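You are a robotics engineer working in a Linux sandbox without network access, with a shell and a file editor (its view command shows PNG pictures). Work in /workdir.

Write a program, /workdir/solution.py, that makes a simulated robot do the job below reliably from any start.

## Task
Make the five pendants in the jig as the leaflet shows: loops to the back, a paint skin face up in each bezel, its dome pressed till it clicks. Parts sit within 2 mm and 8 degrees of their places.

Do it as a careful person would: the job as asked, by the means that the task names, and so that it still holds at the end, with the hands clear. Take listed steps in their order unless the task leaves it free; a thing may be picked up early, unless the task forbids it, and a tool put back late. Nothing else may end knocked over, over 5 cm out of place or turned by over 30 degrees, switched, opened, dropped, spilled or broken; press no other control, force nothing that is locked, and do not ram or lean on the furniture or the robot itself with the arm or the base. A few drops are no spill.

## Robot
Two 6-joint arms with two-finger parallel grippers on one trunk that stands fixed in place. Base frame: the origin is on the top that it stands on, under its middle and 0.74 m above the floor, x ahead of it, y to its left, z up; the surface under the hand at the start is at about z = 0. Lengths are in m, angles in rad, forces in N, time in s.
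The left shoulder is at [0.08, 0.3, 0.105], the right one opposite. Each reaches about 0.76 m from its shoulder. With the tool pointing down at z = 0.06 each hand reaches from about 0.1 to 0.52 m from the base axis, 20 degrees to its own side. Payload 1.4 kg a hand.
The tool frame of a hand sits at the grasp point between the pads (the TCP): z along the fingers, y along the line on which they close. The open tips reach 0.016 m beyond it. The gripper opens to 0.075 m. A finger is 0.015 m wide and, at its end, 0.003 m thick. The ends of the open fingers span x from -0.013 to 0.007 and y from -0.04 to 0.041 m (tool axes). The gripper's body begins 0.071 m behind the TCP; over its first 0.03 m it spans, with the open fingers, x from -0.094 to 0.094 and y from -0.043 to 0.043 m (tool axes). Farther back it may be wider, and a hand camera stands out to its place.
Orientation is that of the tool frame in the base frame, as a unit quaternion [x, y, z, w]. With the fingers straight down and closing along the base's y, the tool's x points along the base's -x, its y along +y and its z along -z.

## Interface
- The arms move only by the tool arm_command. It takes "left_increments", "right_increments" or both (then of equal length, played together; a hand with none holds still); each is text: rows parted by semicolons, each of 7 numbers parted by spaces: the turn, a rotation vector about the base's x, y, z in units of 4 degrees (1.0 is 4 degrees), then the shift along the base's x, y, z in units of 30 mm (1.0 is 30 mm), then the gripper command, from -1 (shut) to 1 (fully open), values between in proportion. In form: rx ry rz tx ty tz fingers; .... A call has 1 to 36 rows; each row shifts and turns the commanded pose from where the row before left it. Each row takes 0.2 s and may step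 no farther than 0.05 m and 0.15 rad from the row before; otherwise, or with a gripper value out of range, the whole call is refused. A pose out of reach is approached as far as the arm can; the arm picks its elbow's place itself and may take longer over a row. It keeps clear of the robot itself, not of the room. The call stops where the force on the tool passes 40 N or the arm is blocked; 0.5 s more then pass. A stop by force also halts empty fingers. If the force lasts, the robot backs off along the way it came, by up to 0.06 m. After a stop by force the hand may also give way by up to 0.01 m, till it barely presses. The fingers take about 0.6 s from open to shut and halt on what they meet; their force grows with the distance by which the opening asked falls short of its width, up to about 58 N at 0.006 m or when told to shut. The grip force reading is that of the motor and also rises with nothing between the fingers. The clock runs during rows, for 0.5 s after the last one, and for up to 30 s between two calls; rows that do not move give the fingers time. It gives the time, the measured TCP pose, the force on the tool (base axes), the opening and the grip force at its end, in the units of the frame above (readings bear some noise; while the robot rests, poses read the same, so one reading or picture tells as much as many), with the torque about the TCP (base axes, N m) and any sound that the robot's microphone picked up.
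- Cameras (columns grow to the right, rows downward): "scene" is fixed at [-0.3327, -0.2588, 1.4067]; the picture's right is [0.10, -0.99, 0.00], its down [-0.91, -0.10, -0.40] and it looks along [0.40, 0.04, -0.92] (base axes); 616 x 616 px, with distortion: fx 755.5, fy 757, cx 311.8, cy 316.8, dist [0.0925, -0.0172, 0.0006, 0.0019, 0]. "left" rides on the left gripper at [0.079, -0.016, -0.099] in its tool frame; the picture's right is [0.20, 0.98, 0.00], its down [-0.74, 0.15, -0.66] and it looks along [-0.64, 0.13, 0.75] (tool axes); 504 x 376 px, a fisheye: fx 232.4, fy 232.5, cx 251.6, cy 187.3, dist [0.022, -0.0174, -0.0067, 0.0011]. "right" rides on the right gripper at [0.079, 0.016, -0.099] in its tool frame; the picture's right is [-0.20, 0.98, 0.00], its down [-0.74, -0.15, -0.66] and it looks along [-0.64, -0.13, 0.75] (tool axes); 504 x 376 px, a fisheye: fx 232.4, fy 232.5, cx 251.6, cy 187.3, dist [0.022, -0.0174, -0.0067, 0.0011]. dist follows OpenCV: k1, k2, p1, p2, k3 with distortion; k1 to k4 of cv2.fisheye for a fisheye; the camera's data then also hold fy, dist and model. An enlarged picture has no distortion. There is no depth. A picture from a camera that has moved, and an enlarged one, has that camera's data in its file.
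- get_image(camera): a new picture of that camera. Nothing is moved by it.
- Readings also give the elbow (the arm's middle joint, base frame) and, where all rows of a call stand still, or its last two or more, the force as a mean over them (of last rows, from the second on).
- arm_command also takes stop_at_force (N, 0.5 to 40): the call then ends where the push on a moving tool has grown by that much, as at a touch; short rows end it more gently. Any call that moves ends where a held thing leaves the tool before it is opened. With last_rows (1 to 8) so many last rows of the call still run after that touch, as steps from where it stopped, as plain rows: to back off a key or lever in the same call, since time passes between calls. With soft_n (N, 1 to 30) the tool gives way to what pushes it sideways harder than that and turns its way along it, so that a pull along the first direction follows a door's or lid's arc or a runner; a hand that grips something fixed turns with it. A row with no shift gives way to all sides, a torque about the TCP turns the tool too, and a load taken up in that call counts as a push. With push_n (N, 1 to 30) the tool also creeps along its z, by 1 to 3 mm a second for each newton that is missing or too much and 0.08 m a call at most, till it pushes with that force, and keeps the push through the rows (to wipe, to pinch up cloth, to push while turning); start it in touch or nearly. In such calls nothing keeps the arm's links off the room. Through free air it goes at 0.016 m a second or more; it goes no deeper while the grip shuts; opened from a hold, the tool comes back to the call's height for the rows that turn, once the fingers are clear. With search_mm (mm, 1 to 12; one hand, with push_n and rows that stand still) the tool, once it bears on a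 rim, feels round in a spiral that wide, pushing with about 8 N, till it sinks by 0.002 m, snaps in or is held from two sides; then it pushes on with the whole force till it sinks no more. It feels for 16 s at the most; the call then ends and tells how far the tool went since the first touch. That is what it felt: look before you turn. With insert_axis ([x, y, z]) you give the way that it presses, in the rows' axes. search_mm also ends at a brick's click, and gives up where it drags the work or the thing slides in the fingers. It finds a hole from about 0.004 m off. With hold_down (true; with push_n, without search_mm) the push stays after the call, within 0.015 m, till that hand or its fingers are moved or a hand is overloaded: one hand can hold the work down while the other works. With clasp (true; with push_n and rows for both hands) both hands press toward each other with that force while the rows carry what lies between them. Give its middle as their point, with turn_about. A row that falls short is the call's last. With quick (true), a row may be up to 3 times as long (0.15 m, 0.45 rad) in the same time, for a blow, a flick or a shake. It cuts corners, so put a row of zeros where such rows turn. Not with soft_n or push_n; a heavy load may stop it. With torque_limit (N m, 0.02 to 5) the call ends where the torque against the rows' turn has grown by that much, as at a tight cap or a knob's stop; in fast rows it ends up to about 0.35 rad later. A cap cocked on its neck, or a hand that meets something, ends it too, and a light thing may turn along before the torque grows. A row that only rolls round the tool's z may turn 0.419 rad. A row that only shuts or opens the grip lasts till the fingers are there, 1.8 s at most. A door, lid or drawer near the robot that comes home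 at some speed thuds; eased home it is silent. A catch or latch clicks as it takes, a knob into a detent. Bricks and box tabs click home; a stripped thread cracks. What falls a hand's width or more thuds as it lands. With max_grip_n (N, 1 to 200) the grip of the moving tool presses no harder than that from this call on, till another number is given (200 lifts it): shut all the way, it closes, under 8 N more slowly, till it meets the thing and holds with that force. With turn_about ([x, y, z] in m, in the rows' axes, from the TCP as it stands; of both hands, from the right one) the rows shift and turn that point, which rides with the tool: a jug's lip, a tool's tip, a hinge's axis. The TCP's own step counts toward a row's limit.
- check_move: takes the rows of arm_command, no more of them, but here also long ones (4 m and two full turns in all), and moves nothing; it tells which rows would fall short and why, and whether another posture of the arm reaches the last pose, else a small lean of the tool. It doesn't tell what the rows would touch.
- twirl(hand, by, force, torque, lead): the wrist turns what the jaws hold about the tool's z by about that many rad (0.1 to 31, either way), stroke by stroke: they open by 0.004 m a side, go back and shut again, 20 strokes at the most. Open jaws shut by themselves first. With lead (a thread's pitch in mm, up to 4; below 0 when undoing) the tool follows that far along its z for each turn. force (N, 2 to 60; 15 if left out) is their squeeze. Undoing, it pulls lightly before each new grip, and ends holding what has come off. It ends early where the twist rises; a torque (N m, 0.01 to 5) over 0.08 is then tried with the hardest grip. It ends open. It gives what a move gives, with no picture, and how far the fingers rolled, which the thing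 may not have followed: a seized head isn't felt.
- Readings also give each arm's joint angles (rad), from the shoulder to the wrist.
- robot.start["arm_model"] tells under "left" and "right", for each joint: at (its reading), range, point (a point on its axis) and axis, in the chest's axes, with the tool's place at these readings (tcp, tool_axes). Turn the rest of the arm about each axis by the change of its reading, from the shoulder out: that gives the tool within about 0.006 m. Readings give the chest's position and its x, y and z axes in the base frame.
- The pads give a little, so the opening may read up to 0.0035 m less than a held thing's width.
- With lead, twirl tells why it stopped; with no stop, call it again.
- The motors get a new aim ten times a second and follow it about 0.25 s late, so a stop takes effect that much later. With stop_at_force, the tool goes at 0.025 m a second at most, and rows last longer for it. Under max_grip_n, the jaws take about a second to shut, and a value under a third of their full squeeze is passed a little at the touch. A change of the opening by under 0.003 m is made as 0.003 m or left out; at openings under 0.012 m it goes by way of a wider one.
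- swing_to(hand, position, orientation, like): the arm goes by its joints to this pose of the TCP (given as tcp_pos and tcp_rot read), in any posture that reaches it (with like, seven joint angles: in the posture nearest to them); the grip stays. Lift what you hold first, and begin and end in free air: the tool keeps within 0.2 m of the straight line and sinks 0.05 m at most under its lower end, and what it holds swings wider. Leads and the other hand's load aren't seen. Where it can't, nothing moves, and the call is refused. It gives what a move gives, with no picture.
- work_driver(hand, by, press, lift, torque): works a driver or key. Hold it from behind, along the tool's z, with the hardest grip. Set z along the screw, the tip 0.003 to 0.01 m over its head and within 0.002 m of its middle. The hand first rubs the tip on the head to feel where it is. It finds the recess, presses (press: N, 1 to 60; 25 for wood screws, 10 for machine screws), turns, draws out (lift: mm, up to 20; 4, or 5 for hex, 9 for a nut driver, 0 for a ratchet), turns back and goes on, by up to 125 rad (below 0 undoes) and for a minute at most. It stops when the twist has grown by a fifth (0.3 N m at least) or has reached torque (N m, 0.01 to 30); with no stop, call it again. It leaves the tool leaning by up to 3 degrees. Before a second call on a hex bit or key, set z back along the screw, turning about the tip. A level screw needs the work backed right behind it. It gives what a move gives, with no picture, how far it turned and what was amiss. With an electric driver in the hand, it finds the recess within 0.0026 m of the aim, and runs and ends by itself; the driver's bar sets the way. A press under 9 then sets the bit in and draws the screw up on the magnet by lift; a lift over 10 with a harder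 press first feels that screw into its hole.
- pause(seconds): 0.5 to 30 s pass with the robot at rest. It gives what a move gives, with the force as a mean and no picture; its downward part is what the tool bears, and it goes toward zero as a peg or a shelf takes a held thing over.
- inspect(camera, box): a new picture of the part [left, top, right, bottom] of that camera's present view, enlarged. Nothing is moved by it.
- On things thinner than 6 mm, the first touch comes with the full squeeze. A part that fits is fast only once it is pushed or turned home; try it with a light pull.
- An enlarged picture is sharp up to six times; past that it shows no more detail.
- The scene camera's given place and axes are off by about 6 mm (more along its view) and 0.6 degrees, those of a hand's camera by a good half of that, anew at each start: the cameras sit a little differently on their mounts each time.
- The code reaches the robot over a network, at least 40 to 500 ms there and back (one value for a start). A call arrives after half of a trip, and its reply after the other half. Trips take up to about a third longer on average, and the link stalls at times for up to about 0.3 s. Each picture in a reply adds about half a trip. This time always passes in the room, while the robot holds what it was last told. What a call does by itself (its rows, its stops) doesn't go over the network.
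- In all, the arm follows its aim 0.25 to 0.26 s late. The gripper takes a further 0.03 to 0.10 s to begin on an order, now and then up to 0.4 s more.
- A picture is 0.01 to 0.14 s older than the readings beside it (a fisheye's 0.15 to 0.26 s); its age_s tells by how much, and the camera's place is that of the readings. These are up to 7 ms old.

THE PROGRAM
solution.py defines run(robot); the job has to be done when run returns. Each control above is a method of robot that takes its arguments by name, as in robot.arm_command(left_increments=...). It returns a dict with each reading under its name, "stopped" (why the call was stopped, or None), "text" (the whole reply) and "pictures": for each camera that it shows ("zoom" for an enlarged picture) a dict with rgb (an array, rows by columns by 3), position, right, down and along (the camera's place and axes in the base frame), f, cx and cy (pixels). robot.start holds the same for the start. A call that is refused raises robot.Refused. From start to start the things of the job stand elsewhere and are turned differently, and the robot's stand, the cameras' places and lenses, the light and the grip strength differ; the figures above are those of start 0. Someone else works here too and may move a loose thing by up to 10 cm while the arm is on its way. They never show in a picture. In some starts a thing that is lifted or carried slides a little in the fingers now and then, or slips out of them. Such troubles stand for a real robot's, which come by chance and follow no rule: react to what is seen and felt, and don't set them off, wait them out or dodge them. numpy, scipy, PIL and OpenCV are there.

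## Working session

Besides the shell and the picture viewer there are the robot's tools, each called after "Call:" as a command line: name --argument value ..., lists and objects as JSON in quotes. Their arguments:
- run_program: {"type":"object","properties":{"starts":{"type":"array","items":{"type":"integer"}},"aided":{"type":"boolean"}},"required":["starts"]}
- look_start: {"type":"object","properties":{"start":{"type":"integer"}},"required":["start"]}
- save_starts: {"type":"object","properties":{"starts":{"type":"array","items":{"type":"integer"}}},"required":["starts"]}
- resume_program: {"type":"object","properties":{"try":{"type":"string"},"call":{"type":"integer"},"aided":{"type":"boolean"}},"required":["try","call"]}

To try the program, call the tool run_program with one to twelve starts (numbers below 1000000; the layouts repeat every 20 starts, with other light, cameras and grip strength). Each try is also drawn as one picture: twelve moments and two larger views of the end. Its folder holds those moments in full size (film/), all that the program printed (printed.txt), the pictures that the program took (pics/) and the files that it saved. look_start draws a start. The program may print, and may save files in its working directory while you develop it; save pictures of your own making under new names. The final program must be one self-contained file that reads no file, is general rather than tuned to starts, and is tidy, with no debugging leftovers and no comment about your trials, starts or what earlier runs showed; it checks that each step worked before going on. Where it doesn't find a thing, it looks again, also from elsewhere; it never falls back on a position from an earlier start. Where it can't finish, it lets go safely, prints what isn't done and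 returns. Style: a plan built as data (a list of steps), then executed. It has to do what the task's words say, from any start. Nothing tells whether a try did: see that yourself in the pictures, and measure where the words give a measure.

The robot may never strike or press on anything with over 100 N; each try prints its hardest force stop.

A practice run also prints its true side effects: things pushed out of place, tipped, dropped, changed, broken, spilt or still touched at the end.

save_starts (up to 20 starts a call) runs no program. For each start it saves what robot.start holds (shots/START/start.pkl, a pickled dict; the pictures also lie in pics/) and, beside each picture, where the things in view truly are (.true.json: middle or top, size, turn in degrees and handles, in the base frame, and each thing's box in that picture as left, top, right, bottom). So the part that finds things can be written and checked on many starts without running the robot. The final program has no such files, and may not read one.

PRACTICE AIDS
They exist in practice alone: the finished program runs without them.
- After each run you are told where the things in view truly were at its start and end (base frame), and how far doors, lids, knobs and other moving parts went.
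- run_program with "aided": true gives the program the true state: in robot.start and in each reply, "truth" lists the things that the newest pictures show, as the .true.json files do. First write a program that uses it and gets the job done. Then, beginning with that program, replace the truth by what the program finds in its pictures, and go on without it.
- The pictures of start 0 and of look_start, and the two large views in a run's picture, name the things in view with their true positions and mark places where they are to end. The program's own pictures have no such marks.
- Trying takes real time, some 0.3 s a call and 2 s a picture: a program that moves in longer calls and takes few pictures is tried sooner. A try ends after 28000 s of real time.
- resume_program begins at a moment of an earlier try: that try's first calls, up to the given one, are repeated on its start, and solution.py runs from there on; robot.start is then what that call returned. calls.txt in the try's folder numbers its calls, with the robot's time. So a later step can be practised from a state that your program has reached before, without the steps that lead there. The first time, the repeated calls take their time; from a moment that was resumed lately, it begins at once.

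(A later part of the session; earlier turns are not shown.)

```bash
cd /workdir && sed -n 350,860p solution.py
```

```text
Fit = namedtuple("Fit", "pose support count")


class Picture:
    """An enlarged (distortion-free) picture, and the camera's pose when it was taken."""

    def __init__(self, data):
        self.rgb = np.ascontiguousarray(data["rgb"], np.float32)
        self.tone = 16 * np.sqrt(self.rgb)
        self.f = float(data["f"])
        self.centre = np.array([data["cx"], data["cy"]], float)
        self.camera = frame([data["right"], data["down"], data["along"]], data["position"])
        self.hidden = np.zeros(self.rgb.shape[:2], np.uint8)
        grain = gaussian_filter1d(cv2.blur(self.tone, (1, 5)), 0.7, axis=1, order=1)
        self.faint = max(1.0, 3 * np.median(np.sqrt((grain ** 2).mean(2))))     # the least edge that counts

    def project(self, points):
        seen = apply(inv(self.camera), points)
        return self.f * seen[..., :2] / np.maximum(seen[..., 2:], 0.01) + self.centre

    def onto_level(self, pixels, z):
        """Where the rays through these pixels meet the level z."""
        rays = np.c_[(pixels - self.centre) / self.f, np.ones(len(pixels))] @ self.camera[:3, :3].T
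        eye = self.camera[:3, 3]
        return eye + rays * ((z - eye[2]) / np.minimum(rays[:, 2:], -0.05))

    def pixel_size(self, point):
        return max(apply(inv(self.camera), point)[2], 0.02) / self.f

    def hide(self, points, margin=3):
        """Leaves what lies behind this convex solid out of later fits."""
        pixels = np.clip(self.project(points), -4000, 4000)
        outline = cv2.convexHull(pixels.round().astype(np.int32))
        cv2.fillConvexPoly(self.hidden, outline, 1)
        cv2.polylines(self.hidden, [outline], True, 1, 2 * margin)

    def shows(self, pixels, border=4):
        height, width = self.hidden.shape
        inside = ((pixels >= border) & (pixels < [width - border, height - border])).all(-1)
        at = np.where(inside[..., None], pixels, 0).astype(int)
        return inside & (self.hidden[at[..., 1], at[..., 0]] == 0)

    def sample(self, image, pixels):
        pixels = pixels.astype(np.float32)
        return cv2.remap(image, pixels[..., 0], pixels[..., 1], cv2.INTER_LINEAR,
                         borderMode=cv2.BORDER_REPLICATE)

    def colours(self, points):
        """The colours at those of these points that show, relative to the light neutral tones."""
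        pixels = self.project(points)
        pixels = pixels[self.shows(pixels)]
        if len(pixels) < 5:
            return None
        flat = self.rgb[::4, ::4].reshape(-1, 3)
        neutral = flat[np.ptp(flat, axis=1) < 0.3 * flat.max(1) + 2]
        grey = neutral.mean(1)
        white = np.median(neutral[grey >= np.percentile(grey, 80)], axis=0)
        return (self.sample(cv2.blur(self.rgb, (3, 3)), pixels[None])[0] + 1) / (white + 1)


def edge_steps(picture, pixels, normals, signs, reach, keep=4):
    """The strongest steps of colour across each expected edge: their offsets and strengths."""
    offsets = np.arange(-np.ceil(reach) - 3, np.ceil(reach) + 3.01, 0.5)
    along = np.c_[-normals[:, 1], normals[:, 0]]
    line = pixels[:, None] + offsets[None, :, None] * normals[:, None]
    profile = np.mean([picture.sample(picture.tone, line + k * along[:, None])
                       for k in (-2, -1, 0, 1, 2)], axis=0)
    slope = 2 * gaussian_filter1d(profile, 1.4, axis=1, order=1)
    strength = np.where(signs[:, None] == 0, np.sqrt((slope ** 2).mean(2)),
                        signs[:, None] * slope.mean(2))
    before, middle, after = strength[:, 4:-6], strength[:, 5:-5], strength[:, 6:-4]
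    peaks = np.where((middle >= before) & (middle > after) & (middle > 0), middle, 0)
    shift = 0.25 * (before - after) / np.minimum(before - 2 * middle + after, -1e-6)
    best = np.argsort(-peaks, axis=1)[:, :keep]
    places = offsets[5:-5] + np.clip(shift, -0.25, 0.25)
    return np.take_along_axis(places, best, 1), np.take_along_axis(peaks, best, 1)


def seen_edges(picture, model, place):
    """The model's edge points that the picture can show: points, pixels, normals and signs."""
    points, along, outward, signs = model.edges(apply(inv(place), picture.camera[:3, 3]))
    pixels = picture.project(apply(place, points))
    tangents = unit(picture.project(apply(place, points + 1e-4 * along)) - pixels)
    normals = np.c_[-tangents[:, 1], tangents[:, 0]]
    outside = picture.project(apply(place, points + 1e-4 * outward)) - pixels
    normals *= np.where((outside * normals).sum(1) < 0, -1, 1)[:, None]
    shown = picture.shows(pixels)
    return points[shown], pixels[shown], normals[shown], signs[shown]


def fit(picture, model, guess, sigma, reach, start=None):
    """Moves a model from its guessed pose till its edges lie on those of the picture.

    sigma holds the pose near the guess, and reach bounds the search across an edge.
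    """
    place = guess if start is None else start
    size = picture.pixel_size(place[:3, 3])
    finest = max(0.5, 0.08 * MM / size)
    width = max(reach / size / 2, finest)
    widths = list(np.geomspace(width, finest, 2 + int(2 * np.log(width / finest)))) + [finest]
    for width in widths:
        points, pixels, normals, signs = seen_edges(picture, model, place)
        if len(points) < 8:
            return Fit(place, 0.0, 0)
        offsets, strengths = edge_steps(picture, pixels, normals, signs, 2.5 * width + 2)
        merit = strengths ** 2 / (strengths ** 2 + picture.faint ** 2)
        merit *= strengths / (strengths[:, :1] + 1e-6)
        noise = width * np.sqrt(max(len(points), 30) / 30)
        for _ in range(4):
            to_camera = inv(picture.camera) @ place
            seen = apply(to_camera, points)
            now = picture.f * seen[:, :2] / seen[:, 2:] + picture.centre
            misses = offsets + ((pixels - now) * normals).sum(1)[:, None]
            weights = merit * np.exp(-0.5 * (misses / width) ** 2)
            weights /= weights.sum(1, keepdims=True) + 0.15
            pull = np.c_[normals, -(normals * seen[:, :2]).sum(1) / seen[:, 2]]
            pull = (picture.f * pull / seen[:, 2:]) @ to_camera[:3, :3]
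            slopes = np.c_[np.cross(points, pull), pull] / noise
            normal = slopes.T @ (slopes * weights.sum(1)[:, None]) + np.diag(sigma ** -2)
            wanted = slopes.T @ (weights * misses).sum(1) / noise
            wanted -= untwist(inv(guess) @ place) / sigma ** 2
            place = place @ twist(np.linalg.solve(normal, wanted))
    agree = (np.abs(misses) < 2.5 * finest) & (strengths > np.maximum(0.4 * strengths[:, :1], picture.faint))
    return Fit(place, float(agree.any(1).mean()), len(points))


def match(picture, model, guess, radius, turns, cell, count=1):
    """The level poses near a guess at which the model's edges agree best with the picture's.

    The picture is flattened onto the model's level, and the directions of its edges
    are correlated with the model's.  Gives (score, pose) pairs, the best first.
    """
    z = guess[2, 3] + model.level
    half = int(np.ceil((model.radius + 0.012) / cell))
    span = half + int(np.ceil(radius / cell))
    fine = int(np.clip(round(cell / picture.pixel_size(guess[:3, 3])), 1, 3))
    steps = (np.arange((2 * span + 1) * fine) - (fine - 1) / 2) / fine - span
    xs, ys = np.meshgrid(guess[0, 3] + cell * steps, guess[1, 3] + cell * steps)
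    pixels = picture.project(np.dstack([xs, ys, np.full_like(xs, z)]))
    size = (2 * span + 1,) * 2
    flat = cv2.resize(picture.sample(picture.tone, pixels), size, interpolation=cv2.INTER_AREA)
    shown = cv2.resize(picture.shows(pixels).astype(np.float32), size, interpolation=cv2.INTER_AREA)
    dx, dy = (cv2.Sobel(flat, cv2.CV_32F, *order, scale=1 / 8) for order in ((1, 0), (0, 1)))
    xx, yy, xy = (dx * dx).mean(2), (dy * dy).mean(2), (dx * dy).mean(2)
    gain = shown / (xx + yy + picture.faint ** 2)
    maps = [cv2.GaussianBlur(part * gain, (0, 0), 0.8) for part in (xx - yy, 2 * xy)]
    best = np.full((2 * (span - half) + 1,) * 2, -1.0, np.float32)
    best_turn = np.zeros_like(best)
    for turn in turns:
        place = guess @ pose(yaw=turn)
        points, along = model.edges(apply(inv(place), picture.camera[:3, 3]))[:2]
        first, second = (picture.onto_level(picture.project(apply(place, p)), z)[:, :2]
                         for p in (points, points + 1e-4 * along))
        angles = 2 * np.arctan2(*(second - first).T[::-1]) + np.pi
        at = np.clip(((first - guess[:2, 3]) / cell).round().astype(int) + half, 0, 2 * half)
        score = 0
        for image, values in zip(maps, (np.cos(angles), np.sin(angles))):
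            kernel = np.zeros((2 * half + 1,) * 2, np.float32)
            np.add.at(kernel, (at[:, 1], at[:, 0]), values / len(values))
            score = score + cv2.matchTemplate(image, kernel, cv2.TM_CCORR)
        best_turn[score > best] = turn
        best = np.maximum(best, score)
    found = []
    for _ in range(count):
        _, score, _, (column, row) = cv2.minMaxLoc(best)
        shift = cell * (np.array([column, row]) - (span - half))
        found.append((score, pose(*shift) @ guess @ pose(yaw=best_turn[row, column])))
        cv2.circle(best, (column, row), int(0.008 / cell) + 1, -1.0, -1)
    return found


# ------------------------------------------------------------------ cameras and arms

class Trouble(Exception):
    """A step cannot go on as it was planned."""


def enlarge(robot, camera, place, points):
    """An enlarged picture that just holds these points, by a camera that has this pose."""
    lens = robot.start["pictures"][camera]
    size = np.array(lens["rgb"].shape[1::-1])
    seen = apply(inv(place), points)
    angles = np.arctan2(np.linalg.norm(seen[:, :2], axis=1), seen[:, 2])
    radii = np.tan(np.minimum(angles, 1.2)) if camera == "scene" else angles
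    pixels = [lens["cx"], lens["cy"]] + lens["f"] * radii[:, None] * unit(seen[:, :2])
    if camera != "scene":
        pixels = np.clip(pixels, [lens["cx"] - 165, 0], [lens["cx"] + 165, 290])
    side = int(np.clip(np.ptp(pixels, axis=0).max(), 84, size.min()))
    corner = np.clip((pixels.min(0) + pixels.max(0) - side) / 2, 0, size - side).astype(int)
    reply = robot.inspect(camera=camera, box=[*corner.tolist(), *(corner + side).tolist()])
    return Picture(reply["pictures"]["zoom"])


class Arm:
    """One arm, with what has been learnt of how it differs from its readings.

    The joints stick, so a pose is reached well only by a move that ends with every joint
    running the same way as the last time.  lower() makes such a move and keeps the lag.
    """

    JOINTS = [0, 1, 3, 4, 5, 6]
    RUN_UP = np.array([0.03, -0.025, -0.02, 0, -0.03, 0.035])   # of the joints that a descent may leave still
    RISE = 24 * MM
    SAFE_HEIGHT = 46 * MM       # of the fingertips: above the parts, wherever they lie
    CARRY_HEIGHT = 62 * MM
    INNER_RADIUS = 0.185        # nearer to its foot, the hand may not turn freely
    WRIST = 0.2                 # behind the fingertips
    HINGE = 0.28                # the slant of the readings turns the hand about a point so far behind them
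    EASY_REACH = 0.39           # of the wrist
    LONGEST = 0.55              # no pose farther from its foot is worth trying
    SHOULDER = 80 * MM          # nearer to its foot, the shoulder is in the camera's way
    MOST_SLANT = 10 * DEG       # that the readings may have
    LIFTS = (-22 * MM, 10 * MM)     # how much higher the hand may be than it reads
    MOST_LAG = 0.04             # of a joint behind its command, in free air
    GRIP_FORCE = 15

    def __init__(self, robot, side):
        self.robot, self.side = robot, side
        model = robot.start["arm_model"][side]
        chest = frame(robot.start["chest axes"], robot.start["chest position"])
        self.rest = np.array(model["at"])[self.JOINTS]
        self.limits = np.array(model["range"])[self.JOINTS]
        self.pivots = apply(chest, np.array(model["point"])[self.JOINTS])
        self.axes = unit(np.array(model["axis"])[self.JOINTS] @ chest[:3, :3].T)
        self.rest_pose = chest @ frame(model["tool_axes"], model["tcp"]) @ HAND
        self.foot = self.pivots[0, :2]
        self.inward = -np.sign(self.foot[1])        # the sense of a bearing toward the other arm
        self.unlearn()
        self.fingers, self.halted, self.strokes = 1.0, None, 0
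        self.failed = deque(maxlen=6)       # poses that it fell short of, or from which it saw nothing
        self.note(robot.start)
        self.aim = self.read
        self.mount = inv(self.read) @ Picture(robot.start["pictures"][side]).camera
        self.knows_tips = False

    def note(self, reply):
        tool = np.eye(4)
        tool[:3, :3] = Rotation.from_quat(reply[f"{self.side}_tcp_rot"]).as_matrix()
        tool[:3, 3] = reply[f"{self.side}_tcp_pos"]
        self.read = tool @ HAND
        self.opening = reply[f"{self.side}_width"]

    # Geometry

    def forward(self, joints):
        """The hand's pose at these joint angles, and how it moves with each of them."""
        chain, axes, pivots = np.eye(4), [], []
        for axis, pivot, turn in zip(self.axes, self.pivots, joints - self.rest):
            axes.append(chain[:3, :3] @ axis)
            pivots.append(apply(chain, pivot))
            link = twist([*(axis * turn), 0, 0, 0])
            link[:3, 3] = pivot - link[:3, :3] @ pivot
            chain = chain @ link
        hand = chain @ self.rest_pose
        return hand, np.c_[axes, np.cross(axes, hand[:3, 3] - pivots)].T

    def solve(self, hand):
        """The joint angles for a pose of the hand, or for the nearest one within reach."""
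        bearing = self.bearing(hand)
        turn, roll = self.axes[0, 2] * np.array([bearing, wrap(bearing - yaw_of(hand) - np.pi / 2)])
        joints = np.array([turn, 0.2, 1.8, 1.15, 1.57, roll])
        for _ in range(25):
            now, slopes = self.forward(joints)
            miss = np.r_[untwist(hand @ inv(now))[:3], (hand - now)[:3, 3]]
            damping = 0.15 * np.linalg.norm(miss) + 1e-7
            step = np.linalg.solve(slopes.T @ slopes + damping * np.eye(6), slopes.T @ miss)
            joints += step
            if np.abs(step).max() < 1e-4:
                break
        return joints

    def bearing(self, place):
        return np.arctan2(*(place[:2, 3] - self.foot)[::-1])

    def radius(self, place):
        return np.linalg.norm(place[:2, 3] - self.foot)

    def least_radius(self, hand):
        """How near its foot the hand may pass; one that leans toward the foot needs more room."""
        return self.INNER_RADIUS + 0.5 * self.WRIST * max(hand[:2, 2] @ unit(self.foot - hand[:2, 3]), 0)

    def strain(self, hand):
        """How uneasy a pose is: turned far, or at so long a reach that its height is poorly kept."""
        stretch = np.linalg.norm(hand[:2, 3] + self.WRIST * hand[:2, 2] - self.foot) - self.EASY_REACH
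        return abs(wrap(yaw_of(hand) + np.pi / 2)) / np.pi + 60 * max(stretch, 0)

    def station(self, bearing, radius, z):
        """The pose of a hand that points straight away from the arm's foot."""
        return pose(*(self.foot + radius * np.array([np.cos(bearing), np.sin(bearing)])), z, bearing - np.pi / 2)

    def corrected(self, place, way=1):
        """The true pose for a pose that is read or, with way -1, the other way round."""
        result = raised(place, way * self.lift)
        slant = apply(pose(yaw=self.bearing(place)), way * self.slant)
        result[:3, :3] = twist([*slant, 0, 0, 0])[:3, :3] @ place[:3, :3]
        return raised(result, self.HINGE * (place[2, 2] - result[2, 2]))

    @property
    def hand(self):
        return self.corrected(self.read)

    place = hand

    def errors(self, seen, known):
        """The slant and the lift of the readings, as a thing shows them whose turn and height are known."""
        truly = known @ inv(seen) @ self.hand
        slant = apply(pose(yaw=-self.bearing(self.read)), untwist(truly @ inv(self.read))[:3])
        return slant, truly[2, 3] - self.read[2, 3] - self.HINGE * (self.read[2, 2] - truly[2, 2])

    def believes(self, seen, known):
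        slant, lift = self.errors(seen, known)
        return np.linalg.norm(slant[:2]) < self.MOST_SLANT and self.LIFTS[0] < lift < self.LIFTS[1]

    def learn(self, seen, known):
        """Corrects the readings by such a thing; gives the correction."""
        before = self.hand
        self.slant, self.lift = self.errors(seen, known)
        return self.hand @ inv(before)

    def unlearn(self):
        """Takes the readings as they are: no lag of the joints, no slant and no error of height."""
        self.lag, self.slant, self.lift = np.zeros(6), np.zeros(3), 0.0

    def margin(self, goal):
        """How far the joints stay from their ends at this pose; below zero where it is out of reach."""
        goal = self.corrected(goal, -1)
        joints = self.solve(goal)
        if not np.allclose(self.forward(joints)[0], goal, atol=1e-3):
            return -1.0
        return np.minimum(joints - self.limits[:, 0], self.limits[:, 1] - joints).min()

    def spans(self, goal):
        """Whether the hand can come down onto a pose with a free view, and has not failed there before."""
        return (self.radius(goal) < self.LONGEST and self.radius(goal @ self.mount) > self.SHOULDER
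                and not any(apart(goal, other) < 20 * MM and turn_between(goal, other) < 5 * DEG
                            for other in self.failed)
                and all(self.margin(raised(goal, height * MM)) > least
                        for height, least in ((50, 0.0), (25, 0.05), (0, 0.09))))

    def clear(self, goals):
        """Whether the robot lets the hand go to the first of these poses and on through the rest."""
        goals = [self.corrected(goal, -1) for goal in goals]
        route = self.route(goals[0])
        route = route[::-(1 + len(route) // 20)][::-1]
        reply = self.robot.check_move(**self.rows([self.within_limits(place) for place in route + goals]))
        short = re.search(r"fall short: row ([\d, ]+)", reply["text"])
        return not short or max(map(int, re.findall(r"\d+", short[1]))) <= len(route)

    def route(self, end):
        """Poses that lead at carrying height to above this one, round the arm's own foot."""
        def over(place, bearing=None, radius=None):
            bearing = self.bearing(place) if bearing is None else bearing
            radius = self.radius(place) if radius is None else radius
            result = pose(yaw=bearing - self.bearing(place)) @ place
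            result[:2, 3] = self.foot + radius * np.array([np.cos(bearing), np.sin(bearing)])
            result[2, 3] = max(place[2, 3], self.CARRY_HEIGHT - self.lift)
            return result

        ends = [over(place, radius=max(self.radius(place), self.least_radius(place))) for place in (self.aim, end)]
        turns = [pose(yaw=np.pi / 2 - self.bearing(place)) @ place for place in ends]
        turns = [np.r_[untwist(turn @ pose(yaw=-yaw_of(turn)))[:2], yaw_of(turn)] for turn in turns]
        count = int(max(apart(*ends) / 0.03, np.linalg.norm(turns[1] - turns[0]) / 0.12)) + 2
        poses = [over(self.aim)]
        for share in np.linspace(0, 1, count):
            place = pose(*((1 - share) * ends[0] + share * ends[1])[:3, 3])
            *lean, yaw = (1 - share) * turns[0] + share * turns[1]
            place = place @ pose(yaw=self.bearing(place) - np.pi / 2) @ twist([*lean, 0, 0, 0, 0]) @ pose(yaw=yaw)
            poses.append(over(place, radius=max(self.radius(place), self.least_radius(place))))
        return poses + [over(end)]

    # Moves

    def rows(self, poses):
        tools = [place @ inv(HAND) for place in [self.aim, *poses]]
        rows = [[*untwist(after @ inv(before))[:3] / (4 * DEG), *(after - before)[:3, 3] / 0.03, self.fingers]
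                for before, after in zip(tools, tools[1:])]
        return {f"{self.side}_increments": "; ".join(" ".join(f"{v:.5f}" for v in row) for row in rows)}

    def within_limits(self, place):
        """The pose, or the nearest one that leaves the wrist some room."""
        joints = self.solve(place)
        return self.forward(np.clip(joints, self.limits[:, 0] + 0.015, self.limits[:, 1] - 0.015))[0]

    def play(self, poses, **options):
        """Commands these poses, one row each unless they lie too far apart; gives the last reply."""
        steps = []
        poses = [self.within_limits(place) for place in poses]
        for before, after in zip([self.aim, *poses], poses):
            change = untwist(inv(before) @ after)
            count = int(max(np.linalg.norm(change[:3]) / 0.14, np.linalg.norm(change[3:]) / 0.04)) + 1
            steps += [before @ twist(change * (k + 1) / count) for k in range(count)]
        for first in range(0, len(steps), 36):
            part = steps[first:first + 36]
            reply = self.robot.arm_command(**self.rows(part), **options)
            self.note(reply)
            self.halted = reply["stopped"] or ("out of reach" if "out of reach" in reply["text"] else None)
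            self.aim = self.read if self.halted else part[-1]
            if self.halted:
                break
        return reply

    def move(self, poses):
        self.play(poses)
        if self.halted == "out of reach":
            self.failed.append(self.corrected(poses[-1]))
        if self.halted:
            raise Trouble(f"the {self.side} arm was halted: {self.halted}")

    def open_to(self, opening):
        """Sets the opening that the fingers take during the next move."""
        self.fingers = float(np.clip(2 * opening / FULL_OPENING - 1, -1, 1))

    def holds(self):
        """Whether a part keeps the shut fingers apart."""
        return self.opening > 24 * MM

    def grip(self, opening=0.0):
        """Opens or shuts the fingers where the hand stands."""
        self.open_to(opening)
        self.play([self.aim] * 2, max_grip_n=self.GRIP_FORCE)

    def rise(self, height):
        self.move([raised(self.aim, height / 2)] + [raised(self.aim, height)] * 3)

    def withdraw(self):
        """Goes straight up to carrying height; where a halt has left the command astray, it is reckoned afresh."""
        for _ in range(3):
            self.play([raised(self.aim, max(self.CARRY_HEIGHT - self.hand[2, 3], 0))] * 3)
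            if np.abs(self.solve(self.aim) - self.solve(self.read)).max() < self.MOST_LAG:
                return
            self.aim, self.lag = self.read, np.zeros(6)

    def glide(self, goal):
        """Shifts the hand slowly toward a pose, without turning it."""
        shift = (goal - self.hand)[:3, 3]
        self.move([pose(*shift * share) @ self.aim for share in (0.25, 0.5, 0.75, 1, 1)])

    def drag(self, shift):
        """Drags what the hand presses on: the command runs ahead till the hand has followed, then eases off."""
        start, aim, gone = self.read, self.aim, np.zeros(3)
        length, way = np.linalg.norm(shift), unit(shift)
        for ahead in np.arange(6 * MM, length + 36 * MM, 4 * MM):
            if gone[:2] @ way < length - 1 * MM:
                self.move([pose(*ahead * way, gone[2]) @ aim] * 2)
                gone = (self.read - start)[:3, 3]
        self.move([pose(*gone) @ aim] * 2)

    def travel(self, goal):
        goal = self.corrected(goal, -1)
        self.move(self.route(goal) + [goal] * 2)
        self.strokes = 0

    def lower(self, goal):
        """Comes straight down onto a pose, after a run-up above it."""
        far = apart(self.hand, goal) > 25 * MM or abs(yaw_of(inv(self.hand) @ goal)) > 20 * DEG
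        if far:
            self.lag = np.clip(self.lag, -0.015, 0.015)
        end = self.forward(self.solve(self.corrected(goal, -1)) + self.lag)[0]
        top = self.solve(raised(end, max(self.RISE, self.SAFE_HEIGHT - goal[2, 3])))
        top[3] = min(top[3], self.limits[3, 1] - 0.02)
        run_up = [self.forward(top + share * self.RUN_UP)[0] for share in (1, 1, 0.75, 0.5, 0.3, 0.15, 0)]
        top = run_up[-1]
        if far:
            self.move(self.route(top))
        lead = [raised(self.aim, max(top[2, 3] - self.aim[2, 3], 0))] * 2
        self.move(lead + run_up + [raised(end, height * MM) for height in (18, 12, 8, 5, 3, 1.5, 0, 0, 0)])
        lag = np.clip(self.solve(self.aim) - self.solve(self.read), -self.MOST_LAG, self.MOST_LAG)
        self.strokes = 1 if far else self.strokes + 1
        self.lag += (lag - self.lag) * max(1 / self.strokes, 0.5)

    def push_down(self, force):
        """Pushes straight down till the force has grown by this much; gives what was heard."""
        reply = self.play([raised(self.aim, -4 * MM * row) for row in range(1, 33)], stop_at_force=force)
        heard = re.search(r"heard: (.*)", reply["text"])
        return heard[1] if heard else ""

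    # The hand's camera

    def view(self, points):
        """An enlarged picture of these points, with the hand marked as hiding what is behind."""
        picture = enlarge(self.robot, self.side, self.hand @ self.mount, points)
        picture.camera = self.hand @ self.mount
        for solid in hand_solids(self.opening):
            picture.hide(apply(self.hand, solid))
        return picture

    def find_tips(self):
        """Measures where the camera sits against the open fingers; it takes a light background."""
        picture = enlarge(self.robot, self.side, self.mount,
                          MM * np.array([(-48, -12, 0), (48, -12, 0), (-48, 25, 20), (48, 25, 20)]))
        picture.camera = self.mount
        model = finger_model(FULL_OPENING)
        best = max((fit(picture, model, np.eye(4), spread(0.2, 0.2, 4, 4), 4 * MM, pose(x * MM, y * MM))
                    for x in (-4, 0, 4) for y in (-5, 0, 5)), key=lambda found: found.support)
        if best.support > 0.9:
            self.mount = inv(best.pose) @ self.mount
            self.knows_tips = True


# ------------------------------------------------------------------ what is where

COLOURS = {"gold": (1, 0.76, 0.24), "copper": (1, 0.52, 0.28), "silver": (1, 1, 1), "clear": (1, 1, 1),
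           "orange": (1, 0.55, 0.28), "purple": (0.63, 0.48, 1), "pink": (1, 0.35, 0.65),
           "green": (0.5, 1, 0.48), "blue": (0.38, 0.54, 1)}
BACKING = (1, 0.84, 0.62)       # the colour of a skin's back
COLOURLESS = ("silver", "clear")
LEVELS = (0.0, BOARD_TOP, POST_TOP)     # the jig's top is about as high as the posts
SURE, FAIR, LIKELY, FAINT = 0.82, 0.64, 0.52, 0.42      # shares of a part's edges that agree with a picture
```

```bash
cd /workdir && sed -n 860,1380p solution.py
```

```text
def tilts(*sizes):
    """No tilt, then tilts of these many degrees toward six sides."""
    return [np.eye(4)] + [twist([size * DEG * np.cos(way), size * DEG * np.sin(way), 0, 0, 0, 0])
                          for size in sizes for way in np.arange(6) * np.pi / 3]


def ring(place, radius):
    angles = np.arange(12) * np.pi / 6
    return place[:3, 3] + radius * np.c_[np.cos(angles), np.sin(angles), 0 * angles]


def is_dark_plate(picture, place):
    inside, outside = (picture.sample(picture.rgb, picture.project(
        apply(place, Contour(BOARD_PLATE, [(growth, 0)], step=8).rings)))[0].mean(1) for growth in (-8, 14))
    return np.percentile(inside, 70) < 0.6 * np.median(outside)


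def tints(colours):
    return colours / colours.max(-1, keepdims=True)


def vivid_share(tinted, paint="clear"):
    """How many of these tints are those of bare paint or metal; a deep paint stays deeper under glass, too."""
    return np.mean(tinted.min(1) < min(0.48, min(COLOURS[paint]) + 0.04))


def bears_out_side(picture, part, place):
    """Whether a fallen bezel lies the way up that it is taken to: only right side up does its hollow show."""
    if part.kind != "bezel" or not part.fell:
        return True
    _, pixels, normals, signs = seen_edges(picture, hollow_model(part.shape), place)
    if len(pixels) < 8:
        return False
    strengths = edge_steps(picture, pixels, normals, signs, 0.5 * MM / picture.pixel_size(place[:3, 3]) + 1)[1]
    return (np.mean(strengths[:, 0] > 1.5 * picture.faint) > 0.6) != part.flipped


def turned_to_loop(picture, bezel, place):
    """A bezel's pose, turned if the picture shows its loop elsewhere."""
    model, sigma = loop_model(bezel.shape, bezel.flipped), spread(0.1, 2, 0.2, 0.1)
    (_, start), = match(picture, model, place, 0, np.arange(0, 2 * np.pi, bezel.shape.period or 3 * DEG), 0.5 * MM)
    here, there = (fit(picture, model, guess, sigma, 1 * MM) for guess in (place, start))
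    if there.count > 15 and there.support > max(0.6, here.support + 0.2):
        return place @ pose(yaw=yaw_of(inv(place) @ there.pose))
    return place


@dataclass(eq=False)
class Fixture:
    """The jig or a board."""
    name: str
    model: Model
    plate: Shape
    z: float            # the height of its model's origin
    top: float          # the height of its plate
    detail: float       # the size of its finest features
    fair: float         # a fit with this much support will do
    sure: float         # one with this much needs no second thought
    place: np.ndarray = None

    def distance(self, place):
        """How far a pose lies beyond the plate's edge."""
        beyond = np.abs((inv(self.place) @ place)[:2, 3]) - MM * np.add(self.plate.core, self.plate.radius)
        return np.linalg.norm(np.maximum(beyond, 0))

    def seek(self, picture, arm):
        """The likeliest fit in the picture of a hand that may be some way off, higher and tilted, too."""
        def vetted(found):
            return found if found.count > 40 and arm.believes(found.pose, self.place) else Fit(self.place, 0.0, 0)

        def merit(found):
            return found.support - (0 if found.support > self.sure else tilt_of(found.pose) / (100 * DEG))

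        camera, pivot = picture.camera, arm.hand[:3, 3]
        best = vetted(fit(picture, self.model, self.place, spread(1, 2, 3, 2), 3 * MM))
        for height, tilt in product((0, 12 * MM, -12 * MM), tilts(3, 6)):
            if best.support > self.sure:
                break
            error = pose(*pivot) @ raised(tilt, height) @ pose(*-pivot)
            picture.camera = error @ camera
            (_, start), = match(picture, self.model, self.place, 0.055, np.arange(-10, 11, 2) * DEG, self.detail)
            found = fit(picture, self.model, self.place, spread(3, 6, 30, 8), 3.6 * self.detail, start)
            found = vetted(found._replace(pose=inv(error) @ found.pose))
            if merit(found) > merit(best) + 0.02:
                best = found
        picture.camera = camera
        for x, y in ((0, 4), (0, -4), (4, 0), (-4, 0)):     # the edge of a shadow may have held it
            if best.support <= self.sure:
                start = best.pose @ pose(x * MM, y * MM)
                found = vetted(fit(picture, self.model, self.place, spread(3, 6, 30, 8), self.detail, start))
                best = found if merit(found) > merit(best) + 0.02 else best
        return best


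@dataclass(eq=False)
class Part:
    """A bezel, skin or dome.  Its pose is kept against what it is on: a fixture, an arm or its bezel."""
    kind: str
    colour: str
    pendant: Pendant
    on: object = None
    local: np.ndarray = None
    missing: bool = True
    evidence: float = 1.0           # how clear its sighting was; 1 once it has been measured
    flipped: bool = False           # whether it is taken to lie upside down
    fell: bool = False              # whether it may have turned over unseen
    left_at: np.ndarray = None      # where it was when it last left a hand
    done: set = field(default_factory=set)      # the actions that have been carried out on it

    @property
    def shape(self):
        return self.pendant.shape

    @property
    def name(self):
        return f"{self.colour} {self.shape.name} {self.kind}"

    @property
    def model(self):
        return part_model(self.kind, self.shape, self.flipped)

    @property
    def tint(self):
        return BACKING if self.flipped and self.kind == "skin" else COLOURS[self.colour]

    @property
    def growth(self):
        return WALL if self.kind == "bezel" else 0.0

    @property
    def period(self):
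        return 2 * np.pi if self.kind == "bezel" else self.shape.period

    @property
    def place(self):
        return self.on.place @ self.local

    def set(self, place, on=None):
        self.on = on or self.on
        self.local = inv(self.on.place) @ place

    def sides(self):
        """The ways up that it is to be sought, the likelier first; a dome looks alike either way."""
        return [self, replace(self, flipped=not self.flipped)] if self.fell and self.kind != "dome" else [self]

    def width(self, turn):
        return self.shape.width(turn) + 2 * self.growth * MM

    def solid(self, beyond=0.0):
        return apply(self.place, hull(self.shape, self.growth + beyond, 0, HEIGHTS[self.kind]))

    def turns(self, step, most=np.pi):
        """The turns, this far apart, at which it may look different."""
        count = int(min(most, self.period / 2) / step)
        return step * np.arange(-count, count + 1)

    def spread(self, tilt, yaw, xy, z):
        return spread(tilt, yaw if self.period else 0, xy, z)


class Bench:
    """The arms, the fixtures and the parts, and the ways of looking at them."""

    def __init__(self, robot):
        self.robot = robot
        self.arms = [Arm(robot, side) for side in ("left", "right")]
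        self.scene = Picture(robot.start["pictures"]["scene"]).camera
        self.jig = Fixture("jig", JIG_AND_PLATE, JIG_PLATE, JIG_TOP, JIG_TOP, 1.5 * MM, 0.6, 0.78)
        self.boards = [Fixture("board", BOARD, BOARD_PLATE, 0.0, BOARD_TOP, 3 * MM, 0.84, 0.97) for _ in range(2)]
        self.fixtures = [self.jig, *self.boards]
        self.parts = ([Part("bezel", pendant.metal, pendant) for pendant in LEAFLET]
                      + [Part("skin", pendant.paint, pendant) for pendant in LEAFLET]
                      + [Part("dome", "clear", pendant) for pendant in LEAFLET])
        self.misleading = []        # (name, pose) of sightings that a closer look did not bear out

    def bezel(self, part):
        return self.parts[LEAFLET.index(part.pendant)]

    def known(self, but=None):
        """The parts whose places are known, but for one and what lies in it."""
        unknown = [but] + [part for part in self.parts if part.missing]
        return [part for part in self.parts if part not in unknown and part.on not in unknown]

    def contents(self, part):
        return [other for other in self.parts if other.on is part]

    def held(self):
        return next((part for part in self.parts if part.on in self.arms), None)

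    def release(self, part, place):
        """Notes that a part has left the hand at this pose."""
        part.set(place, self.nearest_fixture(place))
        part.left_at = place

    def lose(self, part):
        """Notes that a part is not where it was, so that it is sought again."""
        part.missing, part.fell = True, part.left_at is not None and not self.contents(part)
        part.done.clear()

    def doubt(self, part):
        """Gives up a sighting of a part, so that it is sought elsewhere."""
        self.misleading.append((part.name, part.place))
        self.lose(part)

    def seat(self, part):
        """Where a part is to rest in the jig."""
        if part.kind == "bezel":
            return self.jig.place @ pose(*np.multiply(part.pendant.nest, MM))
        return self.bezel(part).place @ pose(z=FLOOR + (HEIGHTS["skin"] if part.kind == "dome" else 0))

    def posts(self):
        return [(board, pose(x, y, POST_TOP)) for board in self.boards for x, y in POSTS]

    def bare_posts(self, but=None):
        """The posts near which no part is known to be."""
        return [(board, post) for board, post in self.posts()
                if all(apart(other.place, board.place @ post) > 50 * MM for other in self.known(but))]

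    def floor(self, place):
        """The height of the plate or the table under a pose."""
        return max([fixture.top for fixture in self.fixtures if fixture.distance(place) == 0], default=0.0)

    def level(self, place):
        """The height at which a part would lie at this pose."""
        on_post = any(apart(board.place @ post, place) < 10 * MM for board, post in self.posts())
        return POST_TOP if on_post else self.floor(place)

    def nearest_fixture(self, place):
        return min(self.fixtures, key=lambda fixture: fixture.distance(place))

    def clear_of_leaflet(self, place):
        """Whether a pose keeps in front of the leaflet, which stands behind the jig."""
        return (inv(self.jig.place) @ place)[1, 3] < 0.1

    def obstacles(self, but):
        """Points on the edges of the plates and on the tops of the fences, the posts and the other parts."""
        return np.vstack([apply(self.jig.place, FENCE_POINTS)]
                         + [apply(levelled(fixture.place, fixture.top), hull(fixture.plate, 0, 0, 0))
                            for fixture in self.fixtures]
                         + [apply(board.place @ post, hull(POST, 0, 0, 0)) for board, post in self.posts()]
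                         + [part.solid(-inset) for part in self.known(but) for inset in (0, 7)])

    # Searching

    def scene_view(self, place, radius):
        return enlarge(self.robot, "scene", self.scene, ring(levelled(place, 0), radius))

    def notice_fixture(self, picture, fixture, guess, radius):
        """Looks in one picture for a fixture within this distance of a guess."""
        guess = levelled(guess, fixture.z)
        cell, most = (2 * MM, 40) if fixture is self.jig else (4 * MM, 88)
        whole = len(fixture.model.edges(np.array([0, 0, 1.0]))[0])
        for _, start in match(picture, fixture.model, guess, radius, np.arange(-most, most + 1, 4) * DEG, cell, 4):
            if any(other is not fixture and other.place is not None and apart(other.place, start) < 0.13
                   for other in self.fixtures):
                continue
            found = fit(picture, fixture.model, start, spread(2, 4, 10, 5), 8 * MM)
            if (found.support > 0.6 and found.support * found.count > 0.5 * whole
                    and (fixture is self.jig or is_dark_plate(picture, found.pose))):
                fixture.place = levelled(found.pose, fixture.z)
                return

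    def sightings(self, picture, around, radius, levels):
        """What one picture shows near a pose: the part that fits best at each spot, its pose and its merit."""
        candidates, sought = [], [side for part in self.parts for side in part.sides()]
        for model, level in product(dict.fromkeys(part.model for part in sought), levels):
            alike = [part for part in sought if part.model is model]
            guess = pose(*around[:2, 3], level, -np.pi / 2)
            for score, start in match(picture, model, guess, radius, alike[0].turns(6 * DEG), 1.0 * MM, 6):
                part = next((part for part in alike if score > 0.2 and self.stands_out(picture, part, start)), None)
                if part:
                    found = fit(picture, model, start, part.spread(3, 5, 3, 4), 2 * MM)
                    candidates.append((score * found.support, found, part))
        best = []
        for merit, found, part in sorted(candidates, key=lambda candidate: -candidate[0]):
            if (found.support > LIKELY and bears_out_side(picture, part, found.pose)
                    and all(apart(found.pose, place) > 25 * MM for _, place, _ in best)):
                best.append((part, found.pose, merit))
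        return best

    def notice_parts(self, picture, around, radius, levels, on_posts=False):
        """Looks in one picture for the parts that are missing; a clearer or nearer sighting overrules another."""
        eye = picture.camera[:3, 3]
        for seen, place, merit in self.sightings(picture, around, radius, levels):
            ray = place[:3, 3] - eye
            place = pose(*(eye + ray * (self.level(place) - eye[2]) / ray[2]), yaw_of(place))
            evidence = merit * min(1, 0.5 / np.linalg.norm(ray))
            rivals = [other for other in self.known() if apart(other.place, place) < 20 * MM]
            if ((self.level(place) == POST_TOP or not on_posts) and all(other.evidence < evidence for other in rivals)
                    and self.notice(seen, place, evidence)):
                for other in rivals:
                    other.missing = True

    def notice_stray(self, arm, part, around):
        """Looks closely, patch by patch, for a part that may have fallen aslant onto other things."""
        side, best = part, Fit(None, FAIR, 0)
        for x, y in sorted(product((-56 * MM, 0, 56 * MM), repeat=2), key=np.linalg.norm):
            patch = pose(x, y) @ around
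            patch = levelled(patch, np.mean([self.floor(pose(*point)) for point in ring(patch, 20 * MM)]) + 4 * MM)
            picture = arm.view(ring(patch, 62 * MM))
            self.mask_others(picture, part)
            tried, found = self.measure_sides(picture, part, patch, (3, 10, 5, 5), 31 * MM, turn=np.pi)
            if (found.support > best.support and found.pose[2, 3] > self.floor(found.pose) - 8 * MM
                    and self.credible(tried, found.pose)):
                side, best = tried, found
            if best.support > SURE:
                break
        if best.count:
            self.notice(side, best.pose, best.support)

    def find_leaning(self, picture, part, around):
        """The one of JIG_SIDES at which one picture shows a part leaning, or None."""
        sides = [side for side in JIG_SIDES if apart(self.jig.place @ side, around) < 0.12]
        best, least = None, 0.72
        for side, flipped, tilt in product(sides, (False, True), (33, 44, 57)):
            model = leaning_model(part.kind, part.shape, flipped, tilt * DEG)
            found = fit(picture, model, self.jig.place @ side, spread(5, 5, 2, 1), 3 * MM)
            if found.support > least and found.count > 80:
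                best, least = side, found.support
        return best

    def find_standing(self, picture, part, around):
        """The pose at which one picture shows a part standing on its edge, or None."""
        model, best = standing_model(part.kind, part.shape), Fit(None, SURE, 0)
        for x, y in product(np.arange(-68, 69, 34) * MM, repeat=2):
            guess = pose(x, y) @ around
            (_, start), = match(picture, model, levelled(guess, self.floor(guess)), 18 * MM,
                                np.arange(0, 360, 9) * DEG, 1.0 * MM)
            found = fit(picture, model, start, spread(5, 6, 3, 2), 3 * MM)
            if found.support > best.support and found.count > 80 and self.clear_of_leaflet(found.pose):
                best = found
        return best.pose

    def credible(self, seen, place):
        """Whether a sighting is within reach, is not of a known part and has not misled twice."""
        return (sum(apart(at, place) < 15 * MM for name, at in self.misleading if name == seen.name) < 2
                and all(apart(other.place, place) > 30 * MM for other in self.known() if other.name == seen.name)
                and any(arm.radius(place) < arm.LONGEST for arm in self.arms))

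    def notice(self, seen, place, evidence):
        """Takes a credible sighting for a missing part of that look; tells whether there is one."""
        part = min((part for part in self.parts if part.missing and part.name == seen.name),
                   key=lambda part: part.pendant is not seen.pendant, default=None)
        if part is None or not self.credible(seen, place):
            return False
        part.set(place, self.nearest_fixture(place))
        part.missing, part.flipped, part.evidence = False, seen.flipped, evidence
        return True

    def face(self, part, place):
        """Points spread over what shows of a part's top."""
        height = HEIGHTS["skin"] if part.kind == "skin" else 5 * MM
        return apply(place, np.vstack([hull(part.shape, -inset, height, height) for inset in (3, 6, 9)]))

    def has_colour(self, picture, part, place):
        """Whether a part's top shows its colour; a sheen may grey half of a skin."""
        def agree(colours):
            own, *others = np.linalg.norm(tints(np.median(colours, 0)) - [part.tint, *COLOURS.values()], axis=1)
            return own < min(0.35, min(others) + 0.1)

        colours = picture.colours(self.face(part, place))
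        if colours is None:
            return False
        deepest = colours[np.argsort(tints(colours).min(1))[:int(0.4 * len(colours))]]
        return agree(colours) or part.kind == "skin" and agree(deepest)

    def may_be(self, picture, part, place):
        """Whether the colours at a pose allow for a part; what lies under a dome shows, but pale."""
        if part.kind != "dome":
            return self.has_colour(picture, part, place)
        colours = picture.colours(self.face(part, place))
        return colours is not None and vivid_share(tints(colours)) < 0.25

    def stands_out(self, picture, part, place):
        """Whether a part would look like this; on a dark board, brightness tells silver from glass."""
        around = picture.colours(apply(place, hull(part.shape, 9, 0, 0)))
        if around is None or not self.has_colour(picture, part, place):
            return False
        contrast = np.median(picture.colours(self.face(part, place)).mean(1)) / np.median(around.mean(1))
        if np.median(around) > 0.45 or part.colour not in COLOURLESS:
            return True
        return 1.1 < contrast < 3 if part.colour == "clear" else contrast > 1.6

    # Measuring

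    def mask(self, picture, parts):
        for part in parts:
            picture.hide(part.solid(0.3), margin=2)

    def mask_others(self, picture, part):
        """Hides what would pass for a stray part: other parts, but of those it may lie on only the edges."""
        others = self.known(part)
        self.mask(picture, [other for other in others if other.kind == "dome" or self.jig.distance(other.place) > 0])
        bezels = [(other.model, other.place) for other in others if other.kind == "bezel"]
        for model, place in [(JIG, self.jig.place), *bezels]:
            radius = int(0.9 * MM / picture.pixel_size(place[:3, 3])) + 1
            for pixel in seen_edges(picture, model, place)[1]:
                cv2.circle(picture.hidden, pixel.round().astype(int).tolist(), radius, 1, -1)

    def settle_on(self, arm, fixture, picture, found):
        """Takes over a fit of a fixture: for the arm's corrections, the fixture and the picture."""
        change = arm.learn(found.pose, fixture.place)
        fixture.place = levelled(change @ found.pose, fixture.z)
        picture.camera = change @ picture.camera

    def register(self, arm, fixture):
        """Measures the hand against a fixture that may be some way off; tells whether it was seen."""
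        picture = arm.view(apply(fixture.place, hull(fixture.plate, 30, 0, 0)))
        self.mask(picture, [part for part in self.known() if part.on is arm])
        found = fixture.seek(picture, arm)
        if found.support < fixture.fair:
            return False
        if abs(arm.slant[2] - yaw_of(inv(fixture.place) @ found.pose)) > arm.MOST_SLANT:     # it has been turned
            fixture.place = levelled(found.pose, fixture.z)
        self.settle_on(arm, fixture, picture, found)
        return True

    def view_nest(self, arm, part):
        """A picture of a part's nest; the hand is measured against the fences in it."""
        picture = arm.view(ring(self.seat(self.bezel(part)), 52 * MM))
        bare = picture.hidden.copy()
        self.mask(picture, self.known())
        found = fit(picture, JIG, self.jig.place, spread(1, 2, 5, 3), 3 * MM)
        if found.support < 0.75:
            (_, start), = match(picture, JIG, self.jig.place, 10 * MM, np.arange(-2, 3) * DEG, 1.0 * MM)
            found = max(found, fit(picture, JIG, self.jig.place, spread(1, 2, 5, 3), 3 * MM, start),
                        key=lambda tried: tried.support)
        if found.support < 0.55 or found.count < 25:
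            raise Trouble(f"the {arm.side} hand cannot make out the nest")
        self.settle_on(arm, self.jig, picture, found)
        picture.hidden = bare
        return picture

    def measure(self, picture, part, guess, sigma, radius, levels=(), turn=20 * DEG):
        """The best fit of a part within this distance and turn of a guess.

        sigma says how far off it is expected to be.  Where the picture does not bear that out,
        the part is also tried aslant and at these other levels.  In a wide search its colour has to agree.
        """
        model = part.model
        by_colour = radius > 10 * MM and not part.done and not self.contents(part)
        guesses = 3 if by_colour and part.fell else 1

        def upright():
            yield fit(picture, model, guess, part.spread(*sigma), min(radius, 2 * MM))
            for _, start in match(picture, model, guess, radius, part.turns(3 * DEG, turn), 0.6 * MM, guesses):
                yield fit(picture, model, start, part.spread(*sigma), 1.5 * MM)
            if part.on in self.arms:
                yield fit(picture, model, raised(guess, -2.5 * MM), part.spread(*sigma), 2 * MM)

        def aslant():
            turns = part.turns(6 * DEG, turn + 12 * DEG)
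            for tilt, base in product(tilts(11, 23), [guess] + [levelled(guess, z) for z in levels]):
                for _, start in match(picture, model, base @ tilt, radius + 3 * MM, turns, 0.9 * MM, guesses):
                    yield fit(picture, model, start, part.spread(8, 8, 5, 5), 3 * MM)

        def best_of(fits):
            best = Fit(guess, 0.0, 0)
            for found in fits:
                if (found.support > best.support + 0.03 and found.support * found.count > 40
                        and bears_out_side(picture, part, found.pose)
                        and (not by_colour or self.may_be(picture, part, found.pose))):
                    best = found
                if best.support > SURE:
                    break
            return best

        best = best_of(upright())
        if best.support < (SURE if part.fell else FAIR):
            other = best_of(aslant())
            best = other if other.support > max(best.support + 0.12, FAIR) else best
        if best.support > LIKELY and part.kind == "bezel":
            best = best._replace(pose=turned_to_loop(picture, part, best.pose))
        return best

    def measure_sides(self, picture, part, *bounds, **options):
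        """Measures a part each way up that it may lie; gives the way that fits best, and that fit."""
        fits = []
        for side in part.sides():
            if not fits or fits[0][1].support <= SURE:
                fits.append((side, self.measure(picture, side, *bounds, **options)))
        return max(fits, key=lambda tried: tried[1].support)

    def locate(self, picture, part, *bounds, **options):
        """Measures a part near its last pose; tells whether it is there."""
        side, found = self.measure_sides(picture, part, part.place, *bounds, **options)
        if found.support > LIKELY:
            part.set(found.pose)
            part.flipped, part.evidence = side.flipped, 1.0
        return found.support > LIKELY

    def band(self, picture, bezel, rings, side=0):
        """The tints on rings in a bezel, all round or on its near (1) or far (-1) side; None if hidden."""
        toward = side * apply(inv(bezel.place), picture.camera[:3, 3])[:2] if side else None
        points = Contour(bezel.shape, rings, toward=toward, cone=0.5).rings.reshape(-1, 3)
        colours = picture.colours(apply(bezel.place, points))
        if colours is None:
            raise Trouble(f"the {bezel.name} is hidden")
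        return tints(colours)

    def is_glazed(self, picture, dome):
        """Whether a bezel's opening looks pale under its dome: all of it, unless the dome may lie upside down."""
        rings = [(-inset, RIM / MM) for inset in ((7, 11) if dome.fell else (1, 2, 4, 7, 11))]
        return vivid_share(self.band(picture, self.bezel(dome), rings), dome.pendant.paint) < 0.06

    def lies_flat(self, picture, skin):
        """Whether a skin's paint covers its bezel's floor up to the far wall, and none of the rim."""
        bezel = self.bezel(skin)
        paint = np.median(self.band(picture, bezel, [(-inset, RIM / MM) for inset in (5, 8, 11)]), 0)
        metal = np.array(COLOURS[bezel.colour])
        floor, rim = (np.mean((band - (paint + metal) / 2) @ (paint - metal) > 0)
                      for band in (self.band(picture, bezel, [(-1.6, (FLOOR + HEIGHTS["skin"]) / MM)], -1),
                                   self.band(picture, bezel, [(1.6, RIM / MM)])))
        return np.linalg.norm(paint - COLOURS[skin.colour]) < 0.4 and floor > 0.8 and rim < 0.08


# ------------------------------------------------------------------ getting about

HOVER = 25 * MM
ROOM = 10 * MM      # between the hand and the robot itself, as a rule
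```

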